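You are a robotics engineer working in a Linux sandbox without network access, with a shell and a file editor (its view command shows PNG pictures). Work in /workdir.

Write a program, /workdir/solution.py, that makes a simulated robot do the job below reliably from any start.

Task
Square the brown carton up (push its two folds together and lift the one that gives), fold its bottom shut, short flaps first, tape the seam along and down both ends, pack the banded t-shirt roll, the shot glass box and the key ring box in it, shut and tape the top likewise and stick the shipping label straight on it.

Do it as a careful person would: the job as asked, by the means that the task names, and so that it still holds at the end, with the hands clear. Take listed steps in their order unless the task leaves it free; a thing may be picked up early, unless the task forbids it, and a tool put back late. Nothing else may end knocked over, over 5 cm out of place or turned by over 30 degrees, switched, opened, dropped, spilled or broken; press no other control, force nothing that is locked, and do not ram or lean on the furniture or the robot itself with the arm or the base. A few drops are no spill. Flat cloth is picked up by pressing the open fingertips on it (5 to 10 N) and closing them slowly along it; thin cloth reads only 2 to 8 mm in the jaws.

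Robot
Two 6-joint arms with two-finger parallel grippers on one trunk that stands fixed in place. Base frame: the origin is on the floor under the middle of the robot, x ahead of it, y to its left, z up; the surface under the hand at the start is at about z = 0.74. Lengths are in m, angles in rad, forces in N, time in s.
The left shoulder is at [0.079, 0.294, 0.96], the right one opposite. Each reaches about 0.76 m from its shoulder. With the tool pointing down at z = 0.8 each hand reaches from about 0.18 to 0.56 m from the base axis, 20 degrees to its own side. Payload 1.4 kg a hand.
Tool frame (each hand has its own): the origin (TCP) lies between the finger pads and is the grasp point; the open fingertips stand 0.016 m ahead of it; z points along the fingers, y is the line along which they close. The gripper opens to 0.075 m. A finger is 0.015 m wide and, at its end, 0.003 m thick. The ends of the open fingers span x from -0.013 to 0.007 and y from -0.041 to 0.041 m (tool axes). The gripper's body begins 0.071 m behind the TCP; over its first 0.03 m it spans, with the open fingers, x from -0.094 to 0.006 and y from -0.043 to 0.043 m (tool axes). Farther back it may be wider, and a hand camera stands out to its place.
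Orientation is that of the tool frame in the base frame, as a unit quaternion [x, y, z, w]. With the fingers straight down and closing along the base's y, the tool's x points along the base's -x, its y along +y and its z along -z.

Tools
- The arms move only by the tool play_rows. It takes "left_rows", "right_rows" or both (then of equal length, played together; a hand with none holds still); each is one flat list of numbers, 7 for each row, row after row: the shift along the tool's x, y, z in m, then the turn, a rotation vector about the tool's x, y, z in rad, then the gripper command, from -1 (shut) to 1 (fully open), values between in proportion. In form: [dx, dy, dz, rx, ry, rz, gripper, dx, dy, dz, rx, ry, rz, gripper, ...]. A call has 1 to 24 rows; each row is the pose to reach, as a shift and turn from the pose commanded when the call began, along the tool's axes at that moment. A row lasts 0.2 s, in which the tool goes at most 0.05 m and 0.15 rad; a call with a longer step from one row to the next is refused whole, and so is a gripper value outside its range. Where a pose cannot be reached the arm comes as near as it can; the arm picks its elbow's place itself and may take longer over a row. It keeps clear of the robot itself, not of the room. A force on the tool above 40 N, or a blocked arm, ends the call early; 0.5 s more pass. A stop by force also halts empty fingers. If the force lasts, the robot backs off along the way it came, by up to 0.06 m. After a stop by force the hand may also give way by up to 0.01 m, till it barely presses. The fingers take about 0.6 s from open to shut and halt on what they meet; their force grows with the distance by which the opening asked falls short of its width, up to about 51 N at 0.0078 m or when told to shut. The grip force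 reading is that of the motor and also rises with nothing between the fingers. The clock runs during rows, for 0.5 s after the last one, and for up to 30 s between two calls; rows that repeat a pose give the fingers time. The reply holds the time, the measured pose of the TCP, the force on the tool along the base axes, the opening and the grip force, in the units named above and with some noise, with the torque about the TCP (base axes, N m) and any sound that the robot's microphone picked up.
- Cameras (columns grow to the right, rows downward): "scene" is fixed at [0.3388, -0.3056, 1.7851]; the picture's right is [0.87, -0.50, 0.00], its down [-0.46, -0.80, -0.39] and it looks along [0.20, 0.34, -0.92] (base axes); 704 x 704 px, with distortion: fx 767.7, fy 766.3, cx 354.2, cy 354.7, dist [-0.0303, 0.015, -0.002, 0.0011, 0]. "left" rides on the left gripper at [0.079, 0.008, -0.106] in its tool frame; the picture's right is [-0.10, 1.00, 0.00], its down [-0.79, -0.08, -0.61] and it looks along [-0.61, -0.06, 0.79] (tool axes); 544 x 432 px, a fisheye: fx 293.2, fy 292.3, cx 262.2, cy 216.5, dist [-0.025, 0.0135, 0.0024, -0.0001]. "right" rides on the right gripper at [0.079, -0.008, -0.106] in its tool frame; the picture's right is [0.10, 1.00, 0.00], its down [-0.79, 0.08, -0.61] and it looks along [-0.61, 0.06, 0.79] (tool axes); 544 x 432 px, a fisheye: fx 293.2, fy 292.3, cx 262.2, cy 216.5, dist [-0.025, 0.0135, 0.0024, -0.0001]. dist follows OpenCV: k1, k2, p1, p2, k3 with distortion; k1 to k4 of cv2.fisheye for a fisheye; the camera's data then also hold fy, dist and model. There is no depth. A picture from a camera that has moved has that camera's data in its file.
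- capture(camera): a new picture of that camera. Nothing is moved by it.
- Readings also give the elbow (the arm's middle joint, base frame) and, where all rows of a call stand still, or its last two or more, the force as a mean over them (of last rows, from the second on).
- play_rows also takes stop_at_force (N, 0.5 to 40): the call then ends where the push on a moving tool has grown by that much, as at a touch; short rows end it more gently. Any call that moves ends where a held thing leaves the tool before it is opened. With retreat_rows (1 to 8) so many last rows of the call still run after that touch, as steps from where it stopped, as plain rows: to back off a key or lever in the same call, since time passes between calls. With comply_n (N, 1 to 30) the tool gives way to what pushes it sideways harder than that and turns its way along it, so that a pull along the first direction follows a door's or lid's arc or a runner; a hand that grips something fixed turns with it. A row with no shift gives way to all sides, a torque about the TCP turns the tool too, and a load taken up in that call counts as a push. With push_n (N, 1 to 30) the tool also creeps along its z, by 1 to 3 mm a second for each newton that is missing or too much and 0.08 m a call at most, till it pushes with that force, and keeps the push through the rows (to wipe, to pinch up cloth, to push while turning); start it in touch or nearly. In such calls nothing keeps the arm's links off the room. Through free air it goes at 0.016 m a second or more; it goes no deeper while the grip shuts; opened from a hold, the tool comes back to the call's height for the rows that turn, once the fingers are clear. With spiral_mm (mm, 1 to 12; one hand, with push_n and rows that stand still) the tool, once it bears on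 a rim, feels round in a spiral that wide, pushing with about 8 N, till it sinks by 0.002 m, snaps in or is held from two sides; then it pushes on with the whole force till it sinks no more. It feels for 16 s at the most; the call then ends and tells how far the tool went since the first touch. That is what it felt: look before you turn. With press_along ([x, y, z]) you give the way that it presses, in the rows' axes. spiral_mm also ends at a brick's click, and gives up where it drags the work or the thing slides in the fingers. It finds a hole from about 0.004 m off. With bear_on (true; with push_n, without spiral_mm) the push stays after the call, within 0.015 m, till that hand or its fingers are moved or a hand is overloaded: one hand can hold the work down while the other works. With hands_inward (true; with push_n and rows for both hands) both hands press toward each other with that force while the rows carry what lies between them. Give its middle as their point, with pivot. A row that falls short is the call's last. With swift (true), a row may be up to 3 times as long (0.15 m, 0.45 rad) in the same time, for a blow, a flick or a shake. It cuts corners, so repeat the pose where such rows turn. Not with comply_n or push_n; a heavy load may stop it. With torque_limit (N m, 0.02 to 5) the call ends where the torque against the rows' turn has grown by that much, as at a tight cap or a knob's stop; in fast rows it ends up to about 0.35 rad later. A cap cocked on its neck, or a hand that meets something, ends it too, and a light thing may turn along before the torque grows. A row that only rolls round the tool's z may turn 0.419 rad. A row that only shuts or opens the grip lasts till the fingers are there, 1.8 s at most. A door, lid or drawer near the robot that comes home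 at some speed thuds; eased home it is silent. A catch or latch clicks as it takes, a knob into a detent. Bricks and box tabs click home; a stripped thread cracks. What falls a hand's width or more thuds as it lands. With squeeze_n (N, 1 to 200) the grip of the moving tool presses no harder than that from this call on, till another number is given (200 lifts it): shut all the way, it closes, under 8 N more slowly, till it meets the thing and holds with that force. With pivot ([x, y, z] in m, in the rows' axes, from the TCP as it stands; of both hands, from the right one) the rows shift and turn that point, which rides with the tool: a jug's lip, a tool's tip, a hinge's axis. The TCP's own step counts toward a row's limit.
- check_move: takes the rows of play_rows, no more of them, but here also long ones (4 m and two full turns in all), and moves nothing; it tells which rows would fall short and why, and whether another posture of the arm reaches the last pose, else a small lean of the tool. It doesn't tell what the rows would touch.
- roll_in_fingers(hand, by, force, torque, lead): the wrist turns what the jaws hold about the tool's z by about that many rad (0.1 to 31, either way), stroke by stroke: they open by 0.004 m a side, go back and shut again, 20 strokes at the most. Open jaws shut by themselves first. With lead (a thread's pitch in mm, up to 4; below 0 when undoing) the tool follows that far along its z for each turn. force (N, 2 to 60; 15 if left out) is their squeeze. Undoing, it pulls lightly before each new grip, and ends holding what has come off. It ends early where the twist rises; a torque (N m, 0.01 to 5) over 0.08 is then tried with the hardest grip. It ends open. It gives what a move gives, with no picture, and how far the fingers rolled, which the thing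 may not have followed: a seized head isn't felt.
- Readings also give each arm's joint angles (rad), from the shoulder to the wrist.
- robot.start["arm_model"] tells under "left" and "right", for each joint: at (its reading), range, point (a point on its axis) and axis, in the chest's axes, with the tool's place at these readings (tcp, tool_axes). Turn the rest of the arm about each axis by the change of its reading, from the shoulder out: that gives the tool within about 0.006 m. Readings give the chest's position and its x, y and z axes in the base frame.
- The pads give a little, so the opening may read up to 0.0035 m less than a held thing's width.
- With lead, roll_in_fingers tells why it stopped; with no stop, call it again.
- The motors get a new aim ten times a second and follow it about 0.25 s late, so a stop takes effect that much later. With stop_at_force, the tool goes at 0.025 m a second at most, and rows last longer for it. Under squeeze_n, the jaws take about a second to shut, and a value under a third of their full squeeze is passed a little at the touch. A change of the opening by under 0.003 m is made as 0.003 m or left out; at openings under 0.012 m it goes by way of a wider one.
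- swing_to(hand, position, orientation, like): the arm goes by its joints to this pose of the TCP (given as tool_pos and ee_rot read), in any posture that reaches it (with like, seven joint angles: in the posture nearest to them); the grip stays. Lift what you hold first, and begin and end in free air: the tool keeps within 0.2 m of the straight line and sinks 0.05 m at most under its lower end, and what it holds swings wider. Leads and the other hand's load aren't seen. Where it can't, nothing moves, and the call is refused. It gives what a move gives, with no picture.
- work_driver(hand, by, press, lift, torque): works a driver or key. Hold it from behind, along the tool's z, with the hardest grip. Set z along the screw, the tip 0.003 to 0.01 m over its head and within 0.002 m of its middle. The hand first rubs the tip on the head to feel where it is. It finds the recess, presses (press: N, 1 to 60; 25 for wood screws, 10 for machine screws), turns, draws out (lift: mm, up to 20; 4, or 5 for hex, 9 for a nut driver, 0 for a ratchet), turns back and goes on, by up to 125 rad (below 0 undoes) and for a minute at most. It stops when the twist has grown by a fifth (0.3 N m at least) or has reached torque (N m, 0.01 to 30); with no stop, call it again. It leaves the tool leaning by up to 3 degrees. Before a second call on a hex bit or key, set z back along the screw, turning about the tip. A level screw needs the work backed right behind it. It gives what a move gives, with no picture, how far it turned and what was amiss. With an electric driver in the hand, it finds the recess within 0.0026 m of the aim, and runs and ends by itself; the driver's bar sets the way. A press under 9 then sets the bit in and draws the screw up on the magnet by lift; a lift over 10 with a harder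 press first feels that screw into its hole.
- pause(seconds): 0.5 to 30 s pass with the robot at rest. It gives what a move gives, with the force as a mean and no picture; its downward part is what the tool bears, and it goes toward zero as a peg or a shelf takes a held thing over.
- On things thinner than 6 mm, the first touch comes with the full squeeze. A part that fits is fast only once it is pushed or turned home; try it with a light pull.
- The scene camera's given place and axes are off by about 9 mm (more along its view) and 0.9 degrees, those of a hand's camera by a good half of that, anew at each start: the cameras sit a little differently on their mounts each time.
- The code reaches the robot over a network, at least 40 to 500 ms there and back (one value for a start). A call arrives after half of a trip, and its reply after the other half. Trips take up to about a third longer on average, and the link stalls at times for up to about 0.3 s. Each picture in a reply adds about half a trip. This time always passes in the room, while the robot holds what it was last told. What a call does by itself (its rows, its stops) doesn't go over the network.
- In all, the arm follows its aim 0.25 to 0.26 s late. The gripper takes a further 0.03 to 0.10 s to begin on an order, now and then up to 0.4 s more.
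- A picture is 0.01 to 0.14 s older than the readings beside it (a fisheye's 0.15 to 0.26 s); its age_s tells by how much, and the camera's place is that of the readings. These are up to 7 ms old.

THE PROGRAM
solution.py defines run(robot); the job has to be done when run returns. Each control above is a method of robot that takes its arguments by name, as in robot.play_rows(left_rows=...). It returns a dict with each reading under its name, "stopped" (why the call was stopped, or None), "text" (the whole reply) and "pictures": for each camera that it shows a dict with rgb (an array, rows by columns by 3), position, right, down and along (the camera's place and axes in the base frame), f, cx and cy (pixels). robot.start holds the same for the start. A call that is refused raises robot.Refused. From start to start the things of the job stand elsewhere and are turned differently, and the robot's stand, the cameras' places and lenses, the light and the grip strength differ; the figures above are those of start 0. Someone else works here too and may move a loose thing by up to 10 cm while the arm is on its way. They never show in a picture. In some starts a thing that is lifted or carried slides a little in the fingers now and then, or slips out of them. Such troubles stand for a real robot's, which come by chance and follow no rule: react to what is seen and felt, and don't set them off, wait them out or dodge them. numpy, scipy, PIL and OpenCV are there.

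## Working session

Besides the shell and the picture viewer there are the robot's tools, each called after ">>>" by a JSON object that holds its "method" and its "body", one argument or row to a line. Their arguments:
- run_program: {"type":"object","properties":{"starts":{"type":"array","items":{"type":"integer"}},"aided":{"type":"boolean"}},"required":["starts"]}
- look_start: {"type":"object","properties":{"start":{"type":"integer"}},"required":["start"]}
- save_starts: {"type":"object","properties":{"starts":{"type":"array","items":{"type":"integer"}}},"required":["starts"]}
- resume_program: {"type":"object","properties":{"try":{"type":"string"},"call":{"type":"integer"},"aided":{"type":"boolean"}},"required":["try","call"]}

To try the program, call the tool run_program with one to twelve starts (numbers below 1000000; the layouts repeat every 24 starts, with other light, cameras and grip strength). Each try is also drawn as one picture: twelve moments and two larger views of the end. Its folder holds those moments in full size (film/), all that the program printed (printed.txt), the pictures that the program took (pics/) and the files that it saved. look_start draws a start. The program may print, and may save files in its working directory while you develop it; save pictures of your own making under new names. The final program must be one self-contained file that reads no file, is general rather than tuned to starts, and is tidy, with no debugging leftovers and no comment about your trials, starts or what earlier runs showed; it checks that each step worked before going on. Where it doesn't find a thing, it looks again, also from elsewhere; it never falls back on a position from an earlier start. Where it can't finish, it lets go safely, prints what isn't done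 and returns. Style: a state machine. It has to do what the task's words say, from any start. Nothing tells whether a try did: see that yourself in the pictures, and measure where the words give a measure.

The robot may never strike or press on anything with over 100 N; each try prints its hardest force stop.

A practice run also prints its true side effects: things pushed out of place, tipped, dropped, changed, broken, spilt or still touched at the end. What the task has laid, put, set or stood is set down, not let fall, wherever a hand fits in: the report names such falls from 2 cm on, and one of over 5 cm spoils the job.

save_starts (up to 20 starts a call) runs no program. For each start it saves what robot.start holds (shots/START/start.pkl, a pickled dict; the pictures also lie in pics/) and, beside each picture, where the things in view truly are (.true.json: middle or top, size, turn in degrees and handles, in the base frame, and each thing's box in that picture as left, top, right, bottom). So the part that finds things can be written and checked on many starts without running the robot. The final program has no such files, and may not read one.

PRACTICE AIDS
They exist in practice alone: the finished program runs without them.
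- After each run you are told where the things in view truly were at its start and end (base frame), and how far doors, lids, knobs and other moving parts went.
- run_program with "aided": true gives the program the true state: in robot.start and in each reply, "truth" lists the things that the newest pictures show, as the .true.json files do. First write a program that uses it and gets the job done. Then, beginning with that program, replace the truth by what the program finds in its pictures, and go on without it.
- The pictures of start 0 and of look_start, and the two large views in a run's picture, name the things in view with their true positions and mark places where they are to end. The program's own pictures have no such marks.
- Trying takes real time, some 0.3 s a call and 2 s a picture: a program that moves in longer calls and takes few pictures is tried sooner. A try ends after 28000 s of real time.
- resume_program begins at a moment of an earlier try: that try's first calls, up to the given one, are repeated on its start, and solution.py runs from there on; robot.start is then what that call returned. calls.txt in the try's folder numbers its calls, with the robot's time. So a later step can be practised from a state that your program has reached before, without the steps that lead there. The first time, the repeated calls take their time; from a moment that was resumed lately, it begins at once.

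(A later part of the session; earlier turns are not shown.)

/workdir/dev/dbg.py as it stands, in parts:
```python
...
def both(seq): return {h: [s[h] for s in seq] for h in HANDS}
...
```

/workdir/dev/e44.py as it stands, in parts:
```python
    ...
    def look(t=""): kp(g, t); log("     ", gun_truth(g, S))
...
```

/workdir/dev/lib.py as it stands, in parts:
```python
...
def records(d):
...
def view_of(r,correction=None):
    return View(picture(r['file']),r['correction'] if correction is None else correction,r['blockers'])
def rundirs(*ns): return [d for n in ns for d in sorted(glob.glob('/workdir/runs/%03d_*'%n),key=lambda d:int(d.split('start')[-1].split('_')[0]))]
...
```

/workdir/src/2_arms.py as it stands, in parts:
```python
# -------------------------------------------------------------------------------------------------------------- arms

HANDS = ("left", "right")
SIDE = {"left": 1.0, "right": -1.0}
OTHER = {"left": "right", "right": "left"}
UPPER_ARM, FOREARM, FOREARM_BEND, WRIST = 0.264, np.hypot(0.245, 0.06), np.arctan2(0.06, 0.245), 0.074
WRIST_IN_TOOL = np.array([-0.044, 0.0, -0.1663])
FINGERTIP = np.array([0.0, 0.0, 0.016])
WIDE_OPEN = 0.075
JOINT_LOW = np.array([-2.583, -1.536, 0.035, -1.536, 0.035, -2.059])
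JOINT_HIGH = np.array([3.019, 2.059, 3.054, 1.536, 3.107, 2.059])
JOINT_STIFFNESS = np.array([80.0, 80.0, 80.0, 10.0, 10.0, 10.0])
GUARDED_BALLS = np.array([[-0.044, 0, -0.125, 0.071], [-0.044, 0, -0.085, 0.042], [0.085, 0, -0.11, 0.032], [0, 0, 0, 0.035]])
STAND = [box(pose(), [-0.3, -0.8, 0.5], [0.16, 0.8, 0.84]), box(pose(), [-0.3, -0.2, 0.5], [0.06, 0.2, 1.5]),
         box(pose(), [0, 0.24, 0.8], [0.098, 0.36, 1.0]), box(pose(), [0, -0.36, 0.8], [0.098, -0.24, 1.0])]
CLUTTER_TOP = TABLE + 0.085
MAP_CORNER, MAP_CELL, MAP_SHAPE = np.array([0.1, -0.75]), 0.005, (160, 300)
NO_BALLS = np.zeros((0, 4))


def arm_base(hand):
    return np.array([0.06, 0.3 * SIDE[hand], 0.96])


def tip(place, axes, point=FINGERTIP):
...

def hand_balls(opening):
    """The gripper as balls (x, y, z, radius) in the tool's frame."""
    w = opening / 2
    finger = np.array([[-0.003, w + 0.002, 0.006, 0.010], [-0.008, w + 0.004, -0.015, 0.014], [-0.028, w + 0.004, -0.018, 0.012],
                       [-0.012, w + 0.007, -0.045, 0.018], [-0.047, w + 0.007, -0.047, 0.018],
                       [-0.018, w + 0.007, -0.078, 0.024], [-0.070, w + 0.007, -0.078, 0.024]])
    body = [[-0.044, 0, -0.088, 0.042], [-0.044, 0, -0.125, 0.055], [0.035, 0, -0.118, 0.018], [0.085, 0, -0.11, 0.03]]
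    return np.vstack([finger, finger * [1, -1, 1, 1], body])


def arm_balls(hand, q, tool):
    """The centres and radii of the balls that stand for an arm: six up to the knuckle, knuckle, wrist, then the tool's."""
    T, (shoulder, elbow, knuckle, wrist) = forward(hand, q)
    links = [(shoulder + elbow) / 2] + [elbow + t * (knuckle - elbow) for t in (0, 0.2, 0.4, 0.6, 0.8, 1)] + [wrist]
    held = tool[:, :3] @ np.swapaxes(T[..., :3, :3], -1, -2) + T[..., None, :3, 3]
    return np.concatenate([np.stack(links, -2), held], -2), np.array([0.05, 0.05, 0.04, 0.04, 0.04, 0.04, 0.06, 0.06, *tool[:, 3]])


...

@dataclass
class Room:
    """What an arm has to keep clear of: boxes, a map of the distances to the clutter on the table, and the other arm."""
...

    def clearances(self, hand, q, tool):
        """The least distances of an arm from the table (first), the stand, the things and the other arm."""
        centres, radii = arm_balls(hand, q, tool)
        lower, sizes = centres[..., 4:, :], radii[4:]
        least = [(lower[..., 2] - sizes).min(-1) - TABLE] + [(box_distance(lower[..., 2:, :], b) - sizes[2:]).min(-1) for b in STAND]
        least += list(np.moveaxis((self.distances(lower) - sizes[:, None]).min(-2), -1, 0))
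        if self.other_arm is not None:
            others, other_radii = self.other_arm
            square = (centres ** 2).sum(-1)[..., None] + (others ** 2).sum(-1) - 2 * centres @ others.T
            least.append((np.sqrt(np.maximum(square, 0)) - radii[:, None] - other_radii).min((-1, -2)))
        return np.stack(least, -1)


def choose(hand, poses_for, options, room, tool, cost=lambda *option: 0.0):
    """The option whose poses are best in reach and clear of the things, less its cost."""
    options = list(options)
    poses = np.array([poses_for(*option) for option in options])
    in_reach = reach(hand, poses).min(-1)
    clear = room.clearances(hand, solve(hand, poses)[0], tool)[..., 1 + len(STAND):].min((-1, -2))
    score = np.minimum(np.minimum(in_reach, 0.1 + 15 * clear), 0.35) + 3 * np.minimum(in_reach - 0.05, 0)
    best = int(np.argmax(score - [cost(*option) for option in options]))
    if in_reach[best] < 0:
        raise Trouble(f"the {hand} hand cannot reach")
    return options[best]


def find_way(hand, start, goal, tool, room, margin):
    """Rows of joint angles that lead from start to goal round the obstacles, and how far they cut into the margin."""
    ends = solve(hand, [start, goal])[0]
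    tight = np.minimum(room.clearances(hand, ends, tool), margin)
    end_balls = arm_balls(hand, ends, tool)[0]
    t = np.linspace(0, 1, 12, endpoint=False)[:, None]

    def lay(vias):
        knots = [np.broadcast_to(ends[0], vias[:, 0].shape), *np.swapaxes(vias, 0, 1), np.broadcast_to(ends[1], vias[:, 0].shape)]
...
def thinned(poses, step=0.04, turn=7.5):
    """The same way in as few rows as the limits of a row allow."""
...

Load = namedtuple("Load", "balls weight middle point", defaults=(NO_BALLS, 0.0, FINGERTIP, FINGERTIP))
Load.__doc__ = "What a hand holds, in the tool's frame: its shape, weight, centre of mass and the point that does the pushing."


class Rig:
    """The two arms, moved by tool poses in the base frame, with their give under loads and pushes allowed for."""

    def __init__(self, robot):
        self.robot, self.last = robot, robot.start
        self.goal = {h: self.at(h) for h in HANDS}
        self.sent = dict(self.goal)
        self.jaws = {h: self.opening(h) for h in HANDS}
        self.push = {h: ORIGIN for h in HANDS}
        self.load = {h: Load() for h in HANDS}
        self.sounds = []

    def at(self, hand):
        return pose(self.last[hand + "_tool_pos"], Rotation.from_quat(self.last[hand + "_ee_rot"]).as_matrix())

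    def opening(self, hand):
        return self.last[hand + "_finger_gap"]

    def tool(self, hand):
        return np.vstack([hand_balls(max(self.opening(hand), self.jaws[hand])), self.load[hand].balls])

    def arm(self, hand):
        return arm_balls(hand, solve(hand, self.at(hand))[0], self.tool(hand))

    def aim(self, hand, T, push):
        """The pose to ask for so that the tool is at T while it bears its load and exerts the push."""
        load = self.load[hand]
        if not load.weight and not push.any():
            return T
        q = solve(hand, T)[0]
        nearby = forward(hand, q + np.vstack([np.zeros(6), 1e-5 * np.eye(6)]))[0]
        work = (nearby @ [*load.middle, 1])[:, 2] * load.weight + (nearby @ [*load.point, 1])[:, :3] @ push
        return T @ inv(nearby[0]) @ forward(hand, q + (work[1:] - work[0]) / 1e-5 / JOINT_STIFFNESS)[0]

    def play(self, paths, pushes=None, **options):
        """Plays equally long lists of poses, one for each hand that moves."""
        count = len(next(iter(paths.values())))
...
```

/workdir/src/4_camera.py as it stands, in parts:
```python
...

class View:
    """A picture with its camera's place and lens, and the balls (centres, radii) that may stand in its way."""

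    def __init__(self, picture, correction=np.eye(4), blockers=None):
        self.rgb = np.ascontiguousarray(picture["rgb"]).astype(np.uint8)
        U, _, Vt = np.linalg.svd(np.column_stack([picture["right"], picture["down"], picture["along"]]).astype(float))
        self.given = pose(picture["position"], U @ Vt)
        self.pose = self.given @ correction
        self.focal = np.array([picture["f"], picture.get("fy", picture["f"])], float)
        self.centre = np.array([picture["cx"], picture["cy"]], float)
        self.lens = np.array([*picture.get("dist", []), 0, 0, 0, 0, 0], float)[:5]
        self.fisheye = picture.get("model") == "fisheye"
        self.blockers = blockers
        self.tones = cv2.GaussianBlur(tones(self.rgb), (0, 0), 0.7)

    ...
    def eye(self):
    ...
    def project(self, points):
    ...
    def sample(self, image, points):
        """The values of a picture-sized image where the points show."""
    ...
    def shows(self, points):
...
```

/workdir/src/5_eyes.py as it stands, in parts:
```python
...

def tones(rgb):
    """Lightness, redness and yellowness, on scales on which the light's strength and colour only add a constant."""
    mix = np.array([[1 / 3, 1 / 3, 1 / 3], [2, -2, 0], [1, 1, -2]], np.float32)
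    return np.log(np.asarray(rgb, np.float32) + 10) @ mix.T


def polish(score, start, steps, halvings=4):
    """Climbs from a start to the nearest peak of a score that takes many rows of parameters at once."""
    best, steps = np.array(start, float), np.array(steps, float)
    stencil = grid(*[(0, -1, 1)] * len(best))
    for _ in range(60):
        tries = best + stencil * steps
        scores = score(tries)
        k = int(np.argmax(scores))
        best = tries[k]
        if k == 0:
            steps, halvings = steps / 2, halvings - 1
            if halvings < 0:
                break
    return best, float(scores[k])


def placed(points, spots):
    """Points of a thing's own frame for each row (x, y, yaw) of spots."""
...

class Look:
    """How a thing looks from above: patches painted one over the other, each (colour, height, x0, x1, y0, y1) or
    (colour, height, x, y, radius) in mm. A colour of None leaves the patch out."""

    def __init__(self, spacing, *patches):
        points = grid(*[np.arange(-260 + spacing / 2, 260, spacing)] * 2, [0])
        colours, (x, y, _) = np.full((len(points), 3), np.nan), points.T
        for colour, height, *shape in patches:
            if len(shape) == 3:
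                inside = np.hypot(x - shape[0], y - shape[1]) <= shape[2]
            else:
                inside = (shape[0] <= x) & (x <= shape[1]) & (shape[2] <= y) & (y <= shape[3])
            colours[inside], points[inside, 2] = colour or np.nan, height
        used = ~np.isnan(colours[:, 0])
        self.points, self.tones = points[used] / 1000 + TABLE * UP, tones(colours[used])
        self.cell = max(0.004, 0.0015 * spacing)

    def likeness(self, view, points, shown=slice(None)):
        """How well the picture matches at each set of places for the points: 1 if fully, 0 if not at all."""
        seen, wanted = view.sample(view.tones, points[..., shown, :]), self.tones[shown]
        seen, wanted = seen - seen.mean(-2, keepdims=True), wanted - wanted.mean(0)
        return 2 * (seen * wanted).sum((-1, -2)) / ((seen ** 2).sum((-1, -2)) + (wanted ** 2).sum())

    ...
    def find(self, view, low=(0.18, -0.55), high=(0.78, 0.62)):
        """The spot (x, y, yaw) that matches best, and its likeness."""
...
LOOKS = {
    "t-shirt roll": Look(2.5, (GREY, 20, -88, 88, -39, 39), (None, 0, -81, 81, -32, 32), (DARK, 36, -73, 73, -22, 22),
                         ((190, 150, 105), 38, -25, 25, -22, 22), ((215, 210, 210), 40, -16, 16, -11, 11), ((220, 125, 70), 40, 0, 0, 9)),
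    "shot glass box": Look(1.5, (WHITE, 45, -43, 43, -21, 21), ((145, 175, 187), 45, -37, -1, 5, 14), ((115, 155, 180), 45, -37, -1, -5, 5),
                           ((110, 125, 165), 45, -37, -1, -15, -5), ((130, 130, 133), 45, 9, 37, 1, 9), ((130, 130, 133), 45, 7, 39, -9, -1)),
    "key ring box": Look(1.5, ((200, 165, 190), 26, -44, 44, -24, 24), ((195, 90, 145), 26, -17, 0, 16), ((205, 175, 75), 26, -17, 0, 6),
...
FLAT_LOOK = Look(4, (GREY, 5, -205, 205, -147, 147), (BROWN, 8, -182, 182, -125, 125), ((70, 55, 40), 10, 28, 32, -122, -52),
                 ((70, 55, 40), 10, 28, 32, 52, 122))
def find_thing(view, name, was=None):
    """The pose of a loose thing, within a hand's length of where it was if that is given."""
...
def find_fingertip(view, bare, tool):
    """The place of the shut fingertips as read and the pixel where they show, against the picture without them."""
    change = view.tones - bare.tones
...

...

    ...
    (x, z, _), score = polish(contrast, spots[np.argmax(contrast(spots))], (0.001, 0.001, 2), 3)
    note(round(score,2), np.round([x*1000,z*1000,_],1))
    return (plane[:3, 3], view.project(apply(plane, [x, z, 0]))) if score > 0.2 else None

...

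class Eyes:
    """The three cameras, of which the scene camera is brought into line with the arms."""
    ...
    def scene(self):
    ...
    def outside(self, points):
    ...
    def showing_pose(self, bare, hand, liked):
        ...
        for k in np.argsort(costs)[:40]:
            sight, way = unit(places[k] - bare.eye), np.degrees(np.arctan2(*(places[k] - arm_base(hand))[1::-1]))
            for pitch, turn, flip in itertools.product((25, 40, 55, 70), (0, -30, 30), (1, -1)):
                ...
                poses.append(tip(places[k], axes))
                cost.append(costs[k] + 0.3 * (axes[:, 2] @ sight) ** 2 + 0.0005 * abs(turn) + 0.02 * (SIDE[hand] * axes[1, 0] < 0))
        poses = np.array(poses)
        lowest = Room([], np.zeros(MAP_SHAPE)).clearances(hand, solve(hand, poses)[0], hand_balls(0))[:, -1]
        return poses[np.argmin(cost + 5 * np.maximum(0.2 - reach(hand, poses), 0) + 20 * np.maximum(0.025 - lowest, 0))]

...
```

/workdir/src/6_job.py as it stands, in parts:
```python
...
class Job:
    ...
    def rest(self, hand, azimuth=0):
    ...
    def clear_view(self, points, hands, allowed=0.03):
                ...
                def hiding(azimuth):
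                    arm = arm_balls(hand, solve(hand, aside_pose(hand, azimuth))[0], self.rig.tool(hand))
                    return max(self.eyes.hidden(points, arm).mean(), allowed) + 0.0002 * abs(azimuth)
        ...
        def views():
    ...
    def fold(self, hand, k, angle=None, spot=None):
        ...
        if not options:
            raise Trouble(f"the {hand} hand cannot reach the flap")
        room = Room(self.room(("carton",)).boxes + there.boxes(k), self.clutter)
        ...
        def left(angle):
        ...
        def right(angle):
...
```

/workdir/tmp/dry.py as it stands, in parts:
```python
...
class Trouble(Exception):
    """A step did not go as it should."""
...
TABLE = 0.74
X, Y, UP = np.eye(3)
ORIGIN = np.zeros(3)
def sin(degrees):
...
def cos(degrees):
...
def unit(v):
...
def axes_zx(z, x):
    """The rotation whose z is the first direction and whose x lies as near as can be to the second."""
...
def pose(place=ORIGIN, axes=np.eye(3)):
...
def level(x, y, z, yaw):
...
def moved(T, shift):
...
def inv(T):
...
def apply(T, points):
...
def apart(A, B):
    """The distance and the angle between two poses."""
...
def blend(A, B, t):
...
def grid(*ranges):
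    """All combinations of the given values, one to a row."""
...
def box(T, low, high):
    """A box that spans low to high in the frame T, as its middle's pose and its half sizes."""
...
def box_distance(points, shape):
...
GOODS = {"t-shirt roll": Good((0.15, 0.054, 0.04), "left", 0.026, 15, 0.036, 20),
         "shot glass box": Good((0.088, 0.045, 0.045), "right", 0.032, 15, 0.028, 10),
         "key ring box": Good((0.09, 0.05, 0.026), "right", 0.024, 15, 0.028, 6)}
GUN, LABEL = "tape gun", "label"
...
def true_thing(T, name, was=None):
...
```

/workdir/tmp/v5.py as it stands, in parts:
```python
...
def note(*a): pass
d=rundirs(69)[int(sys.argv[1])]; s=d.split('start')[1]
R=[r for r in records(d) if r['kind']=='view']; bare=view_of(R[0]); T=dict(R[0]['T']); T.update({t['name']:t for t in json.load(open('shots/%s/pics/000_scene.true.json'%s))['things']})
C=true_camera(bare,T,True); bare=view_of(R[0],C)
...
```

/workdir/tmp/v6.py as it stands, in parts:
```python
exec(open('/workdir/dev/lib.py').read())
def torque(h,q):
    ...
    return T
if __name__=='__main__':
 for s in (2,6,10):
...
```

```bash
cd /workdir; cp -r src tmp/src_old
python3 - <<'E'
s=open('src/2_arms.py').read()
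room=s[s.index('@dataclass\nclass Room'):s.index('Load = namedtuple')]
room=room.replace('def clearances(self, hand, q, tool)','def clearances(self, arm, q, tool)').replace('arm_balls(hand, ','arm.balls(').replace('def choose(hand,','def choose(arm,').replace('reach(hand, ','arm.reach(').replace('solve(hand, ','arm.solve(').replace('clearances(hand,','clearances(arm,').replace('def find_way(hand,','def find_way(arm,').replace('SIDE[hand]','arm.side').replace('arm_base(hand)','arm.base').replace('the {hand} hand','the {arm.name} hand')
new='''# -------------------------------------------------------------------------------------------------------------- arms

UPPER_ARM, FOREARM, FOREARM_BEND, WRIST = 0.264, np.hypot(0.245, 0.06), np.arctan2(0.06, 0.245), 0.074
WRIST_IN_TOOL = np.array([-0.044, 0.0, -0.1663])
FINGERTIP, CAMERA_IN_TOOL = np.array([0.0, 0.0, 0.016]), np.array([0.079, 0.0, -0.106])
DOWN = axes_zx(-UP, -X)
WIDE_OPEN = 0.075
JOINT_LOW = np.array([-2.583, -1.536, 0.035, -1.536, 0.035, -2.059])
JOINT_HIGH = np.array([3.019, 2.059, 3.054, 1.536, 3.107, 2.059])
JOINT_STIFFNESS = np.array([80.0, 80.0, 80.0, 10.0, 10.0, 10.0])
GUARDED_BALLS = np.array([[-0.044, 0, -0.125, 0.071], [-0.044, 0, -0.085, 0.042], [0.085, 0, -0.11, 0.032], [0, 0, 0, 0.035]])
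STAND = [box(pose(), [-0.3, -0.8, 0.5], [0.16, 0.8, 0.84]), box(pose(), [-0.3, -0.2, 0.5], [0.06, 0.2, 1.5]),
         box(pose(), [0, 0.24, 0.8], [0.098, 0.36, 1.0]), box(pose(), [0, -0.36, 0.8], [0.098, -0.24, 1.0])]
CLUTTER_TOP = TABLE + 0.085
MAP_CORNER, MAP_CELL, MAP_SHAPE = np.array([0.1, -0.75]), 0.005, (160, 300)
NO_BALLS = np.zeros((0, 4))


def tip(place, axes, point=FINGERTIP):
    """The tool pose that has the given axes and puts a point of the tool, by default the shut fingertips, at a place."""
    return pose(np.asarray(place, float) - axes @ point, axes)


'''+s[s.index('def hand_balls'):s.index('def arm_balls')]+'''class Links:
    """An arm's geometry. The offsets are what its joints truly stand beyond their readings; the shift moves its base."""

    def __init__(self, side, offsets=np.zeros(6), shift=ORIGIN):
        self.side, self.offsets, self.base = side, offsets, np.array([0.06, 0.3 * side, 0.96]) + shift

    def forward(self, q):
        """The tool's poses and the places of shoulder, elbow, knuckle and wrist, for rows of joint readings."""
        s, q = self.side, q + self.offsets
        azimuth, pitch = -s * q[..., 0:1], q[..., 1:4].sum(-1, keepdims=True) - np.pi / 2
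        yaw, roll = s * (q[..., 4:5] - np.pi / 2), -s * q[..., 5:6]
        out = np.concatenate([np.cos(azimuth), np.sin(azimuth), 0 * azimuth], -1)

        def leaning(angle):
            return np.sin(angle) * out + np.cos(angle) * UP

        shoulder = self.base + 0.02 * out
        elbow = shoulder + UPPER_ARM * leaning(q[..., 1:2])
        knuckle = elbow + FOREARM * leaning(q[..., 1:2] + q[..., 2:3] - FOREARM_BEND)
        wrist = knuckle + WRIST * leaning(pitch + np.pi / 2)
        z = np.cos(yaw) * leaning(pitch + np.pi / 2) + np.sin(yaw) * np.cross(UP, out)
        x = -np.cos(roll) * leaning(pitch) - np.sin(roll) * np.cross(z, leaning(pitch))
        T = np.zeros(q.shape[:-1] + (4, 4))
        T[..., :3, :3] = np.stack([x, np.cross(z, x), z], -1)
        T[..., :3, 3] = wrist - T[..., :3, :3] @ WRIST_IN_TOOL
        T[..., 3, 3] = 1
        return T, (shoulder, elbow, knuckle, wrist)

    def solve(self, T):
        """The joint readings for tool poses, and the room left to the nearest limit (rad; below 0 when out of reach)."""
        s, T = self.side, np.asarray(T)
        x, z = T[..., :3, 0], T[..., :3, 2]
        wrist = T[..., :3, 3] + T[..., :3, :3] @ WRIST_IN_TOOL - self.base
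        azimuth = np.arctan2(wrist[..., 1], wrist[..., 0])
        out = np.stack([np.cos(azimuth), np.sin(azimuth), 0 * azimuth], -1)
        yaw = np.arcsin(np.clip((z * np.cross(UP, out)).sum(-1), -1, 1))
        pitch = (np.arctan2(-z[..., 2], (z * out).sum(-1)) + 1.6) % (2 * np.pi) - 1.6
        under = -np.sin(pitch)[..., None] * out - np.cos(pitch)[..., None] * UP
        r, h = (wrist * out).sum(-1) - 0.02 - WRIST * np.cos(pitch), wrist[..., 2] + WRIST * np.sin(pitch)
        far = np.hypot(r, h)
        bend = np.arccos(np.clip((far ** 2 - UPPER_ARM ** 2 - FOREARM ** 2) / (2 * UPPER_ARM * FOREARM), -1, 1))
        lift = np.arctan2(r, h) - np.arctan2(FOREARM * np.sin(bend), UPPER_ARM + FOREARM * np.cos(bend))
        elbow = bend + FOREARM_BEND
        roll = np.arctan2((np.cross(under, x) * z).sum(-1), (under * x).sum(-1))
        q = np.stack([-s * azimuth, lift, elbow, pitch - lift - elbow + np.pi / 2, np.pi / 2 + s * yaw, -s * roll], -1) - self.offsets
        return q, np.minimum(np.minimum(q - JOINT_LOW, JOINT_HIGH - q).min(-1), 12 * (UPPER_ARM + FOREARM - far))

    def true_pose(self, read):
        """Where the tool is when the robot reads it at a pose."""
        return self.forward(Links(self.side).solve(read)[0])[0]

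    def balls(self, q, tool):
        """The centres and radii of the balls that stand for the arm: six up to the knuckle, knuckle, wrist, then the tool's."""
        T, (shoulder, elbow, knuckle, wrist) = self.forward(q)
        links = [(shoulder + elbow) / 2] + [elbow + t * (knuckle - elbow) for t in (0, 0.2, 0.4, 0.6, 0.8, 1)] + [wrist]
        held = tool[:, :3] @ np.swapaxes(T[..., :3, :3], -1, -2) + T[..., None, :3, 3]
        return np.concatenate([np.stack(links, -2), held], -2), np.array([0.05, 0.05, 0.04, 0.04, 0.04, 0.04, 0.06, 0.06, *tool[:, 3]])

    def reach(self, T):
        """The room to the joints' limits (rad) or to where the robot guards its own stand (0.1 for each cm), whichever is less."""
        q, room = self.solve(T)
        centres = Links(self.side).balls(q, GUARDED_BALLS)[0][..., 6:, :]
        radii = np.array([0.04, 0.04, *GUARDED_BALLS[:, 3]])
        return np.minimum(room, 10 * np.min([(box_distance(centres, b) - radii).min(-1) for b in STAND], axis=0))

    def bearing(self, place):
        return float(np.degrees(np.arctan2(place[1] - self.base[1], place[0] - self.base[0])))


'''+room+'''Load = namedtuple("Load", "balls weight middle point", defaults=(NO_BALLS, 0.0, FINGERTIP, FINGERTIP))
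Load.__doc__ = "What a hand holds, in the tool's frame: its shape, weight, centre of mass and the point that does the pushing."


class Arm(Links):
    """An arm that is moved by true tool poses in the base frame, with its give under loads and pushes allowed for."""

    def __init__(self, rig, name, side):
        super().__init__(side)
        self.rig, self.name, self.load, self.other = rig, name, Load(), None
        self.jaws = self.opening
        self.halted()

    def halted(self):
        self.sent, self.goal, self.push = self.read, self.at, ORIGIN

    def adopt(self, links):
        self.offsets, self.base = links.offsets, links.base
        self.goal = self.true_pose(self.sent)

    @property
    def read(self):
        last = self.rig.last
        return pose(last[self.name + "_tool_pos"], Rotation.from_quat(last[self.name + "_ee_rot"]).as_matrix())

    @property
    def at(self):
        return self.true_pose(self.read)

    @property
    def opening(self):
        return self.rig.last[self.name + "_finger_gap"]

    @property
    def tool(self):
        return np.vstack([hand_balls(max(self.opening, self.jaws)), self.load.balls])

    def shape(self, T=None):
        return self.balls(self.solve(self.at if T is None else T)[0], self.tool)

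    def aim(self, T, push):
        """The pose to ask for so that the tool is at T while it bears its load and exerts the push."""
        q, load = self.solve(T)[0], self.load
        nearby = self.forward(q + np.vstack([np.zeros(6), 1e-5 * np.eye(6)]))[0]
        work = (nearby @ [*load.middle, 1])[:, 2] * load.weight + (nearby @ [*load.point, 1])[:, :3] @ push
        return Links(self.side).forward(q + (work[1:] - work[0]) / 1e-5 / JOINT_STIFFNESS)[0]

    def move(self, way, push=None, **options):
        self.rig.go({self: way}, push=None if push is None else {self: push}, **options)

    def grip(self, width, squeeze=200):
        """Sets the jaws and returns the opening that they come to. A springy thing may halt the call; it is then repeated."""
        goal, self.jaws = self.goal, width
        try:
            self.move(goal, hold=4, squeeze_n=squeeze)
        except Trouble:
            self.move(goal, hold=3, squeeze_n=squeeze)
        return self.opening

    def settle(self, goal, rounds=1):
        """Takes out what friction and load have left between the tool and a place."""
        for _ in range(rounds):
            miss = goal[:3, 3] - self.at[:3, 3]
            if np.linalg.norm(miss) > 0.0015:
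                self.move(moved(self.goal, np.clip(miss, -0.015, 0.015)), step=0.006)

    def travel(self, goal, room, width=None, margin=0.02):
        """Goes to a pose through free air and sets the jaws on the way."""
        if self.reach(goal) < -0.02:
            raise Trouble(f"the {self.name} hand cannot reach")
        if width is not None:
            self.jaws = width
        q, cut = find_way(self, self.goal, goal, self.tool, replace(room, other_arm=self.other.shape()), margin)
        if cut > 0.8 * margin:
            raise Trouble(f"the {self.name} arm finds no free way")
        self.push = ORIGIN
        self.rig.play({self: thinned([self.goal, *self.forward(q[1:-1])[0], goal])})


class Rig:
    """The link to the robot, which plays the moves of one arm or of both."""

    def __init__(self, robot):
        self.robot, self.last, self.sounds = robot, robot.start, []
        self.arms = left, right = Arm(self, "left", 1.0), Arm(self, "right", -1.0)
        left.other, right.other = right, left

    def play(self, paths, pushes=None, **options):
        """Plays equally long lists of poses, one for each arm that moves."""
        count = len(next(iter(paths.values())))
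        pushes = pushes or {arm: [arm.push] * count for arm in paths}
        table, before = [], {arm: arm.sent for arm in paths}
        for k in range(count):
            aims = {arm: arm.aim(paths[arm][k], pushes[arm][k]) for arm in paths}
            n = int(max(max(d / 0.049, a / 8.45) for d, a in (apart(before[arm], aims[arm]) for arm in paths))) + 1
            table += [{arm: blend(before[arm], aims[arm], (i + 1) / n) for arm in paths} for i in range(n)]
            before = aims
        for part in np.array_split(np.arange(len(table)), -(-len(table) // 24)):
            rows = {}
            for arm in paths:
                grip = np.clip(2 * arm.jaws / WIDE_OPEN - 1, -1, 1)
                steps = [inv(arm.sent) @ table[k][arm] for k in part]
                rows[arm.name + "_rows"] = [round(float(v), 6) for D in steps
                                            for v in (*D[:3, 3], *Rotation.from_matrix(D[:3, :3]).as_rotvec(), grip)]
            try:
                self.last = self.robot.play_rows(**rows, **options)
            except self.robot.Refused as refusal:
                raise Trouble(f"a move was refused: {refusal}") from None
            self.sounds += re.findall(r"\\w+", " ".join(re.findall(r"heard: (.*)", self.last["text"])))
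            why = self.last["stopped"] or ("a pose was out of reach" if "out of reach" in self.last["text"] else None)
            for arm in paths:
                arm.sent, arm.goal, arm.push = table[part[-1]][arm], paths[arm][-1], pushes[arm][-1]
                if why:
                    arm.halted()
            if why:
                raise Trouble(why)

    def go(self, ways, step=0.04, turn=8.0, hold=0, push=None, **options):
        """Moves arms together through their poses, by at most `step` and `turn` a row, and adds `hold` rows at rest.

        `push` gives for an arm the force to exert at each of its poses, or one force for all; it stays until changed."""
        push = push or {}
        ways = {arm: np.reshape(ways.get(arm, arm.goal), (-1, 4, 4)) for arm in self.arms if arm in ways or arm in push}
        legs = max(len(way) for way in ways.values())
        ways = {arm: [arm.goal, *way, *[way[-1]] * (legs - len(way))] for arm, way in ways.items()}
        forces = {arm: [arm.push, *np.broadcast_to(push.get(arm, arm.push), (legs, 3))] for arm in ways}
        paths, pushes = {arm: [] for arm in ways}, {arm: [] for arm in ways}
        for k in range(legs):
            gaps = [apart(way[k], way[k + 1]) for way in ways.values()]
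            change = max(np.linalg.norm(f[k + 1] - f[k]) for f in forces.values())
            n = max(1, int(np.ceil(max(change / 3, *(max(d / step, a / turn) for d, a in gaps)) - 1e-6)))
            shares = [(i + 1) / n for i in range(n)] + [1.0] * (hold if k == legs - 1 else 0)
            for arm, way in ways.items():
                paths[arm] += [blend(way[k], way[k + 1], t) for t in shares]
                pushes[arm] += [forces[arm][k] + t * (forces[arm][k + 1] - forces[arm][k]) for t in shares]
        self.play(paths, pushes, **options)

    def picture(self, camera):
        return self.robot.capture(camera=camera)["pictures"][camera]


'''
open('src/2_arms.py','w').write(new)

s=open('src/4_camera.py').read()
s=s.replace("def __init__(self, picture, correction=np.eye(4), blockers=None):","def __init__(self, picture, blockers=None):").replace('''        self.given = pose(picture["position"], U @ Vt)
        self.pose = self.given @ correction
''','''        self.given = self.pose = pose(picture["position"], U @ Vt)
''').replace('''class View:
    """A picture with its camera's place and lens, and the balls (centres, radii) that may stand in its way."""''','''def tones(rgb):
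    """Lightness, redness and yellowness, on scales on which the light's strength and colour only add a constant."""
    mix = np.array([[1 / 3, 1 / 3, 1 / 3], [2, -2, 0], [1, 1, -2]], np.float32)
    return np.log(np.asarray(rgb, np.float32) + 10) @ mix.T


class View:
    """A picture with its camera's lens, its pose as given and as corrected, and the balls (centres, radii) in its way."""''').replace("(0, 0), 0.7)","(0, 0), 1.0 if self.fisheye else 0.7)")
open('src/4_camera.py','w').write(s)

s=open('src/5_eyes.py').read()
a=s.index('def tones'); b=s.index('def polish'); s=s[:a]+s[b:]
a=s.index('class Look:'); b=s.index('    def likeness')
s=s[:a]+'''class Look:
    """How a thing looks from above: points of its top, in its own frame but at their true heights, and their tones."""

    def __init__(self, points, colours, cell=0.004):
        self.points, self.tones, self.cell = points, colours, cell

    @classmethod
    def painted(cls, spacing, *patches):
        """Patches painted one over the other, each (colour, height, x0, x1, y0, y1) or (colour, height, x, y, radius),
        in mm. A colour of None leaves the patch out."""
        points = grid(*[np.arange(-260 + spacing / 2, 260, spacing)] * 2, [0])
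        colours, (x, y, _) = np.full((len(points), 3), np.nan), points.T
        for colour, height, *shape in patches:
            if len(shape) == 3:
                inside = np.hypot(x - shape[0], y - shape[1]) <= shape[2]
            else:
                inside = (shape[0] <= x) & (x <= shape[1]) & (shape[2] <= y) & (y <= shape[3])
            colours[inside], points[inside, 2] = colour or np.nan, height
        used = ~np.isnan(colours[:, 0])
        return cls(points[used] / 1000 + TABLE * UP, tones(colours[used]), max(0.004, 0.002 * spacing))

'''+s[b:]
s=s.replace(': Look(',': Look.painted(').replace('= Look(','= Look.painted(').replace("    note(round(score,2), np.round([x*1000,z*1000,_],1))\n","")
s=s.replace('''    """The place of the shut fingertips as read and the pixel where they show, against the picture without them."""''','''    """The pixel where the shut fingertips show, against the picture without them."""''').replace("return (plane[:3, 3], view.project(apply(plane, [x, z, 0]))) if score > 0.2 else None","return view.project(apply(plane, [x, z, 0])) if score > 0.25 else None")
s=s[:s.index('class Eyes')]
open('src/5_eyes.py','w').write(s)
E
mv src/6_job.py tmp/6_job_old.py
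cat > src/6_calibration.py <<'E'
# ------------------------------------------------------------------------------------------------------- calibration

# Patches that are easy to know again, as (x, y, height, half length, half width) in mm in the thing's frame.
LANDMARKS = {"t-shirt roll": [(0, 0, 39, 32, 15)], "shot glass box": [(0, 0, 45, 42, 20)], "key ring box": [(0, 0, 26, 43, 22)],
             GUN: [(127, 27, 55, 44, 44)], LABEL: [(-22, 0, 75, 30, 46), (38, 0, 75, 30, 46)],
             "flat": [(x, y, z, 28, 28) for x, z in ((180, 4), (30, 12), (-180, 8)) for y in (-115, 115)]}
Sighting = namedtuple("Sighting", "arm read view mark pixel")


def landmarks(view, places):
    """The patches that a view shows on the things, each as its middle and its look about that middle."""
    marks = []
    for name, T in places.items():
        for x, y, z, half_length, half_width in np.array(LANDMARKS[name]) / 1000:
            middle = np.array([*apply(T, [x, y, 0])[:2], TABLE + z])
            points = middle + grid(np.arange(-half_length, half_length, 0.003), np.arange(-half_width, half_width, 0.003), [0]) @ T[:3, :3].T
            if view.shows(points).all():
                marks.append((middle, Look(points - middle * [1, 1, 0], view.sample(view.tones, points))))
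    return marks


def track(view, middle, look, span):
    """The pixel where a landmark shows, up to `span` from where it should."""
    def likeness(spots):
        return look.likeness(view, placed(look.points, spots))

    spots = grid(*[c + np.arange(-span, span + 0.001, 0.004) for c in middle[:2]], [0])
    if view.outside(middle, 10) or (view.eye - middle) @ UP < 0.4 * np.linalg.norm(view.eye - middle):
        return None
    spot, score = polish(likeness, spots[np.argmax(likeness(spots))], (0.002, 0.002, 3), 3)
    if score > 0.6 and view.shows(placed(look.points, spot[None])).mean() > 0.95:
        return view.project([*spot[:2], middle[2]])
    return None


class Calibration:
    """How the cameras sit on their mounts and how far the arms are from their readings. Each of its numbers counts in
    units of the error that is to be expected."""

    SCENE = np.array([0.005, 0.005, 0.01, 0.009, 0.009, 0.009])
    MOUNT = np.array([0.003, 0.003, 0.003, 0.005, 0.005, 0.005])
    JOINTS = np.radians([0.4, 0.4, 0.4, 3.5, 0.7, 3.5])
    BASE = 0.003

    def __init__(self, numbers=np.zeros(36)):
        def nudge(change):
            return pose(change[:3], Rotation.from_rotvec(change[3:]).as_matrix())

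        self.numbers, self.scene, self.mounts, self.links = numbers, nudge(self.SCENE * numbers[:6]), {}, {}
        for side, own in ((1.0, numbers[6:21]), (-1.0, numbers[21:])):
            # However the joints are off, the tool is about where it is read while it points down ahead of its shoulder.
            home, offsets = pose([0.35, 0.3 * side, 0.85], DOWN), self.JOINTS * own[6:12]
            shift = home[:3, 3] - Links(side, offsets).true_pose(home)[:3, 3] + self.BASE * own[12:]
            self.mounts[side], self.links[side] = nudge(self.MOUNT * own[:6]), Links(side, offsets, shift)

    def correct(self, view, side=None, read=None):
        """Sets a view's pose; for a hand's camera it takes the arm's side and the tool's pose as read."""
        if side is None:
            view.pose = view.given @ self.scene
        else:
            view.pose = self.links[side].true_pose(read) @ inv(read) @ view.given @ self.mounts[side]
        return view

    def place(self, scene, seen):
        """Where a point of known height lies that the scene camera, taken as given, puts at `seen`."""
        camera = scene.given @ self.scene
        ray = camera[:3, :3] @ apply(inv(scene.given), seen)
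        return camera[:3, 3] + ray * (seen[2] - camera[2, 3]) / ray[2]

    def misses(self, scene, sightings):
        """By how much the sightings of fingertips (in the scene) and of landmarks (in the hands' cameras) are missed."""
        misses = []
        for side, read, view, marks, pixels in sightings:
            if marks is None:
                points = apply(self.links[side].true_pose(read), [FINGERTIP])
                self.correct(view)
            else:
                points = np.array([self.place(scene, mark) for mark in marks])
                self.correct(view, side, read)
            misses.append((view.project(points) - pixels) / view.focal * np.linalg.norm(points - view.eye, axis=1, keepdims=True))
        return np.vstack(misses)

    def fitted(self, scene, sightings, noise):
        def residuals(numbers):
            off = Calibration(numbers).misses(scene, sightings) / noise
            square = (off ** 2).sum(1, keepdims=True) + 1e-9
            return np.concatenate([(off * np.sqrt(6 * np.log1p(square / 6) / square)).ravel(), numbers])

        return Calibration(least_squares(residuals, self.numbers, max_nfev=30).x)


def calibrated(scene, places, fingertips, hand_views):
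    """Fits the calibration to the fingertips' sightings and to the landmarks, which it looks for ever closer."""
    marks, fit = landmarks(scene, places), Calibration()
    for span, noise in ((0.06, 0.005), (0.016, 0.002)):
        sightings = list(fingertips)
        for side, read, view in hand_views:
            found = [(middle, track(fit.correct(view, side, read), fit.place(scene, middle), look, span)) for middle, look in marks]
            found = [pair for pair in found if pair[1] is not None]
            if found:
                sightings.append((side, read, view, *zip(*found)))
        fit = fit.fitted(scene, sightings, noise)
    return fit, sightings


E
sed -i '/^Sighting = /d' src/6_calibration.py
python3 - <<'E'
s=open('/workdir/dev/lib.py').read()
s=s.replace("    return View(picture(r['file']),r['correction'] if correction is None else correction,r['blockers'])","    v=View(picture(r['file']),r['blockers']); v.pose=v.given@(r['correction'] if correction is None else correction); return v")
s+='''
HANDS=("left","right"); SIDE={"left":1.0,"right":-1.0}
'''
open('/workdir/dev/lib.py','w').write(s)
E
cat > tmp/v8.py <<'E'
exec(open('/workdir/dev/lib.py').read())
def data(d):
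    R=[r for r in records(d) if r['kind']=='view']; bare=view_of(R[0])
    places={n:find_thing(bare,n) for n in LOOKS}; sp=FLAT_LOOK.find(bare,(0.25,-0.15),(0.6,0.3))[0]; places['flat']=level(sp[0],sp[1],TABLE,sp[2])
    tips=[];views=[]
    for r in R[1:]:
        v=view_of(r)
        if r['camera']!='scene': views.append((SIDE[r['camera']],r['at'][r['camera']],v)); continue
        for h in HANDS:
            T=r['at'][h]
            if r['opening'][h]<0.005 and T[0,3]>0.25 and abs(unit(T[:3,3]-v.eye)@T[:3,1])>0.8 and not v.outside(T[:3,3],40):
                f=find_fingertip(v,bare,T)
                if f is not None: tips.append((SIDE[h],T,v,None,[f]))
    return R,bare,places,tips,views
if __name__=='__main__':
  for d in rundirs(69):
    s=d.split('start')[1]; R,bare,places,tips,views=data(d); t0=time.time()
    fit,S=calibrated(bare,places,tips,views); m=np.linalg.norm(fit.misses(bare,S),axis=1)*1000
    print(s,len(tips),len(m),'tips',np.round(m[:len(tips)],1),'marks pct',np.percentile(m[len(tips):],[25,50,75,90,97]),'%.0fs'%(time.time()-t0))
    for side,o in ((1,6),(-1,21)): n=fit.numbers[o:o+15]; print('   mount',np.round(n[:6],1),'off',np.round(np.degrees(fit.links[side].offsets),1),'base',np.round(n[12:]*3,1))
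    T={t['name']:t for t in json.load(open('shots/%s/pics/000_scene.true.json'%s))['things']}; fit.correct(bare)
    print('   scene',np.round(fit.numbers[:6],1),[np.round(1000*(find_thing(bare,n)-true_thing(T,n))[:2,3],1) for n in (*GOODS,LABEL)])
    for x in S: x[2].tones=None; x[2].rgb=x[2].rgb[:,:,:0]
    bare.tones=None
    pickle.dump((fit.numbers,vars(bare),[(a,b,vars(c),d_,e) for a,b,c,d_,e in S]),open('tmp/cal_%s.pkl'%s,'wb'))
E
python3 tmp/v8.py
```

```text
2 15 333 tips [ 1.1  0.9  1.7  1.8  1.   1.2  0.8  2.   1.4  0.6  1.1  3.4  1.2  2.2 36.1] marks pct [ 1.424  2.205  3.207  5.937 18.244] 48s
   mount [ 0.1 -0.2 -1.   1.2  0.7  0.6] off [ 0.   0.4  0.1  4.2 -0.9 -0.7] base [-3.9  4.   3.3]
   mount [1.2 0.5 0.7 0.  1.2 0.8] off [-0.   0.6 -0.1 -3.9 -0.5  4.3] base [-1.2 -1.7 -0.6]
   scene [ 2.5 -1.8  0.9  0.2 -1.1  1.4] [array([-4.6,  5.8]), array([-2.8, -1.1]), array([-4.2, -0.1]), array([-1. , -0.7])]
6 14 339 tips [ 0.5  1.   0.4  2.4  1.2  0.6  2.7  2.5  2.   0.9  2.8  1.   4.  19.8] marks pct [1.633 2.394 4.102 5.723 8.103] 49s
   mount [ 1.  -2.4 -0.3  0.7  0.9  0.4] off [-0.4  0.8  0.2 -1.4 -1.1 -0.6] base [-3.1  1.1  3. ]
   mount [-1.6 -0.1 -2.9 -1.8  0.2  0.8] off [-0.3  1.   0.1 -4.6 -0.6  4.7] base [-1.5 -2.7  0.1]
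   scene [ 1.3 -2.4  0.1 -0.6 -2.   1.6] [array([-4.2,  2.3]), array([-3.1, -0.7]), array([-4.8, -0.2]), array([-1.9, -0.6])]
10 10 328 tips [ 2.1  1.   1.   2.9  0.7 28.2  1.3  1.8 15.8  0.8] marks pct [1.401 2.202 2.999 4.666 6.316] 42s
   mount [-1.2 -0.1 -2.4  2.5 -0.1  0.4] off [-0.2  0.8  0.1  0.  -0.7 -2.5] base [-0.4  3.2  2.7]
   mount [ 0.4  0.2  0.1  0.1 -0.  -0.1] off [-0.2  0.2  0.   2.9  0.3  1.8] base [-2.9 -2.2 -0.3]
   scene [ 1.6 -1.2 -0.9 -0.7 -1.5  1.3] [array([-1.9,  2.1]), array([-3.4, -1.1]), array([-3.6, -1.9]), array([-2.1, -2.6])]
```

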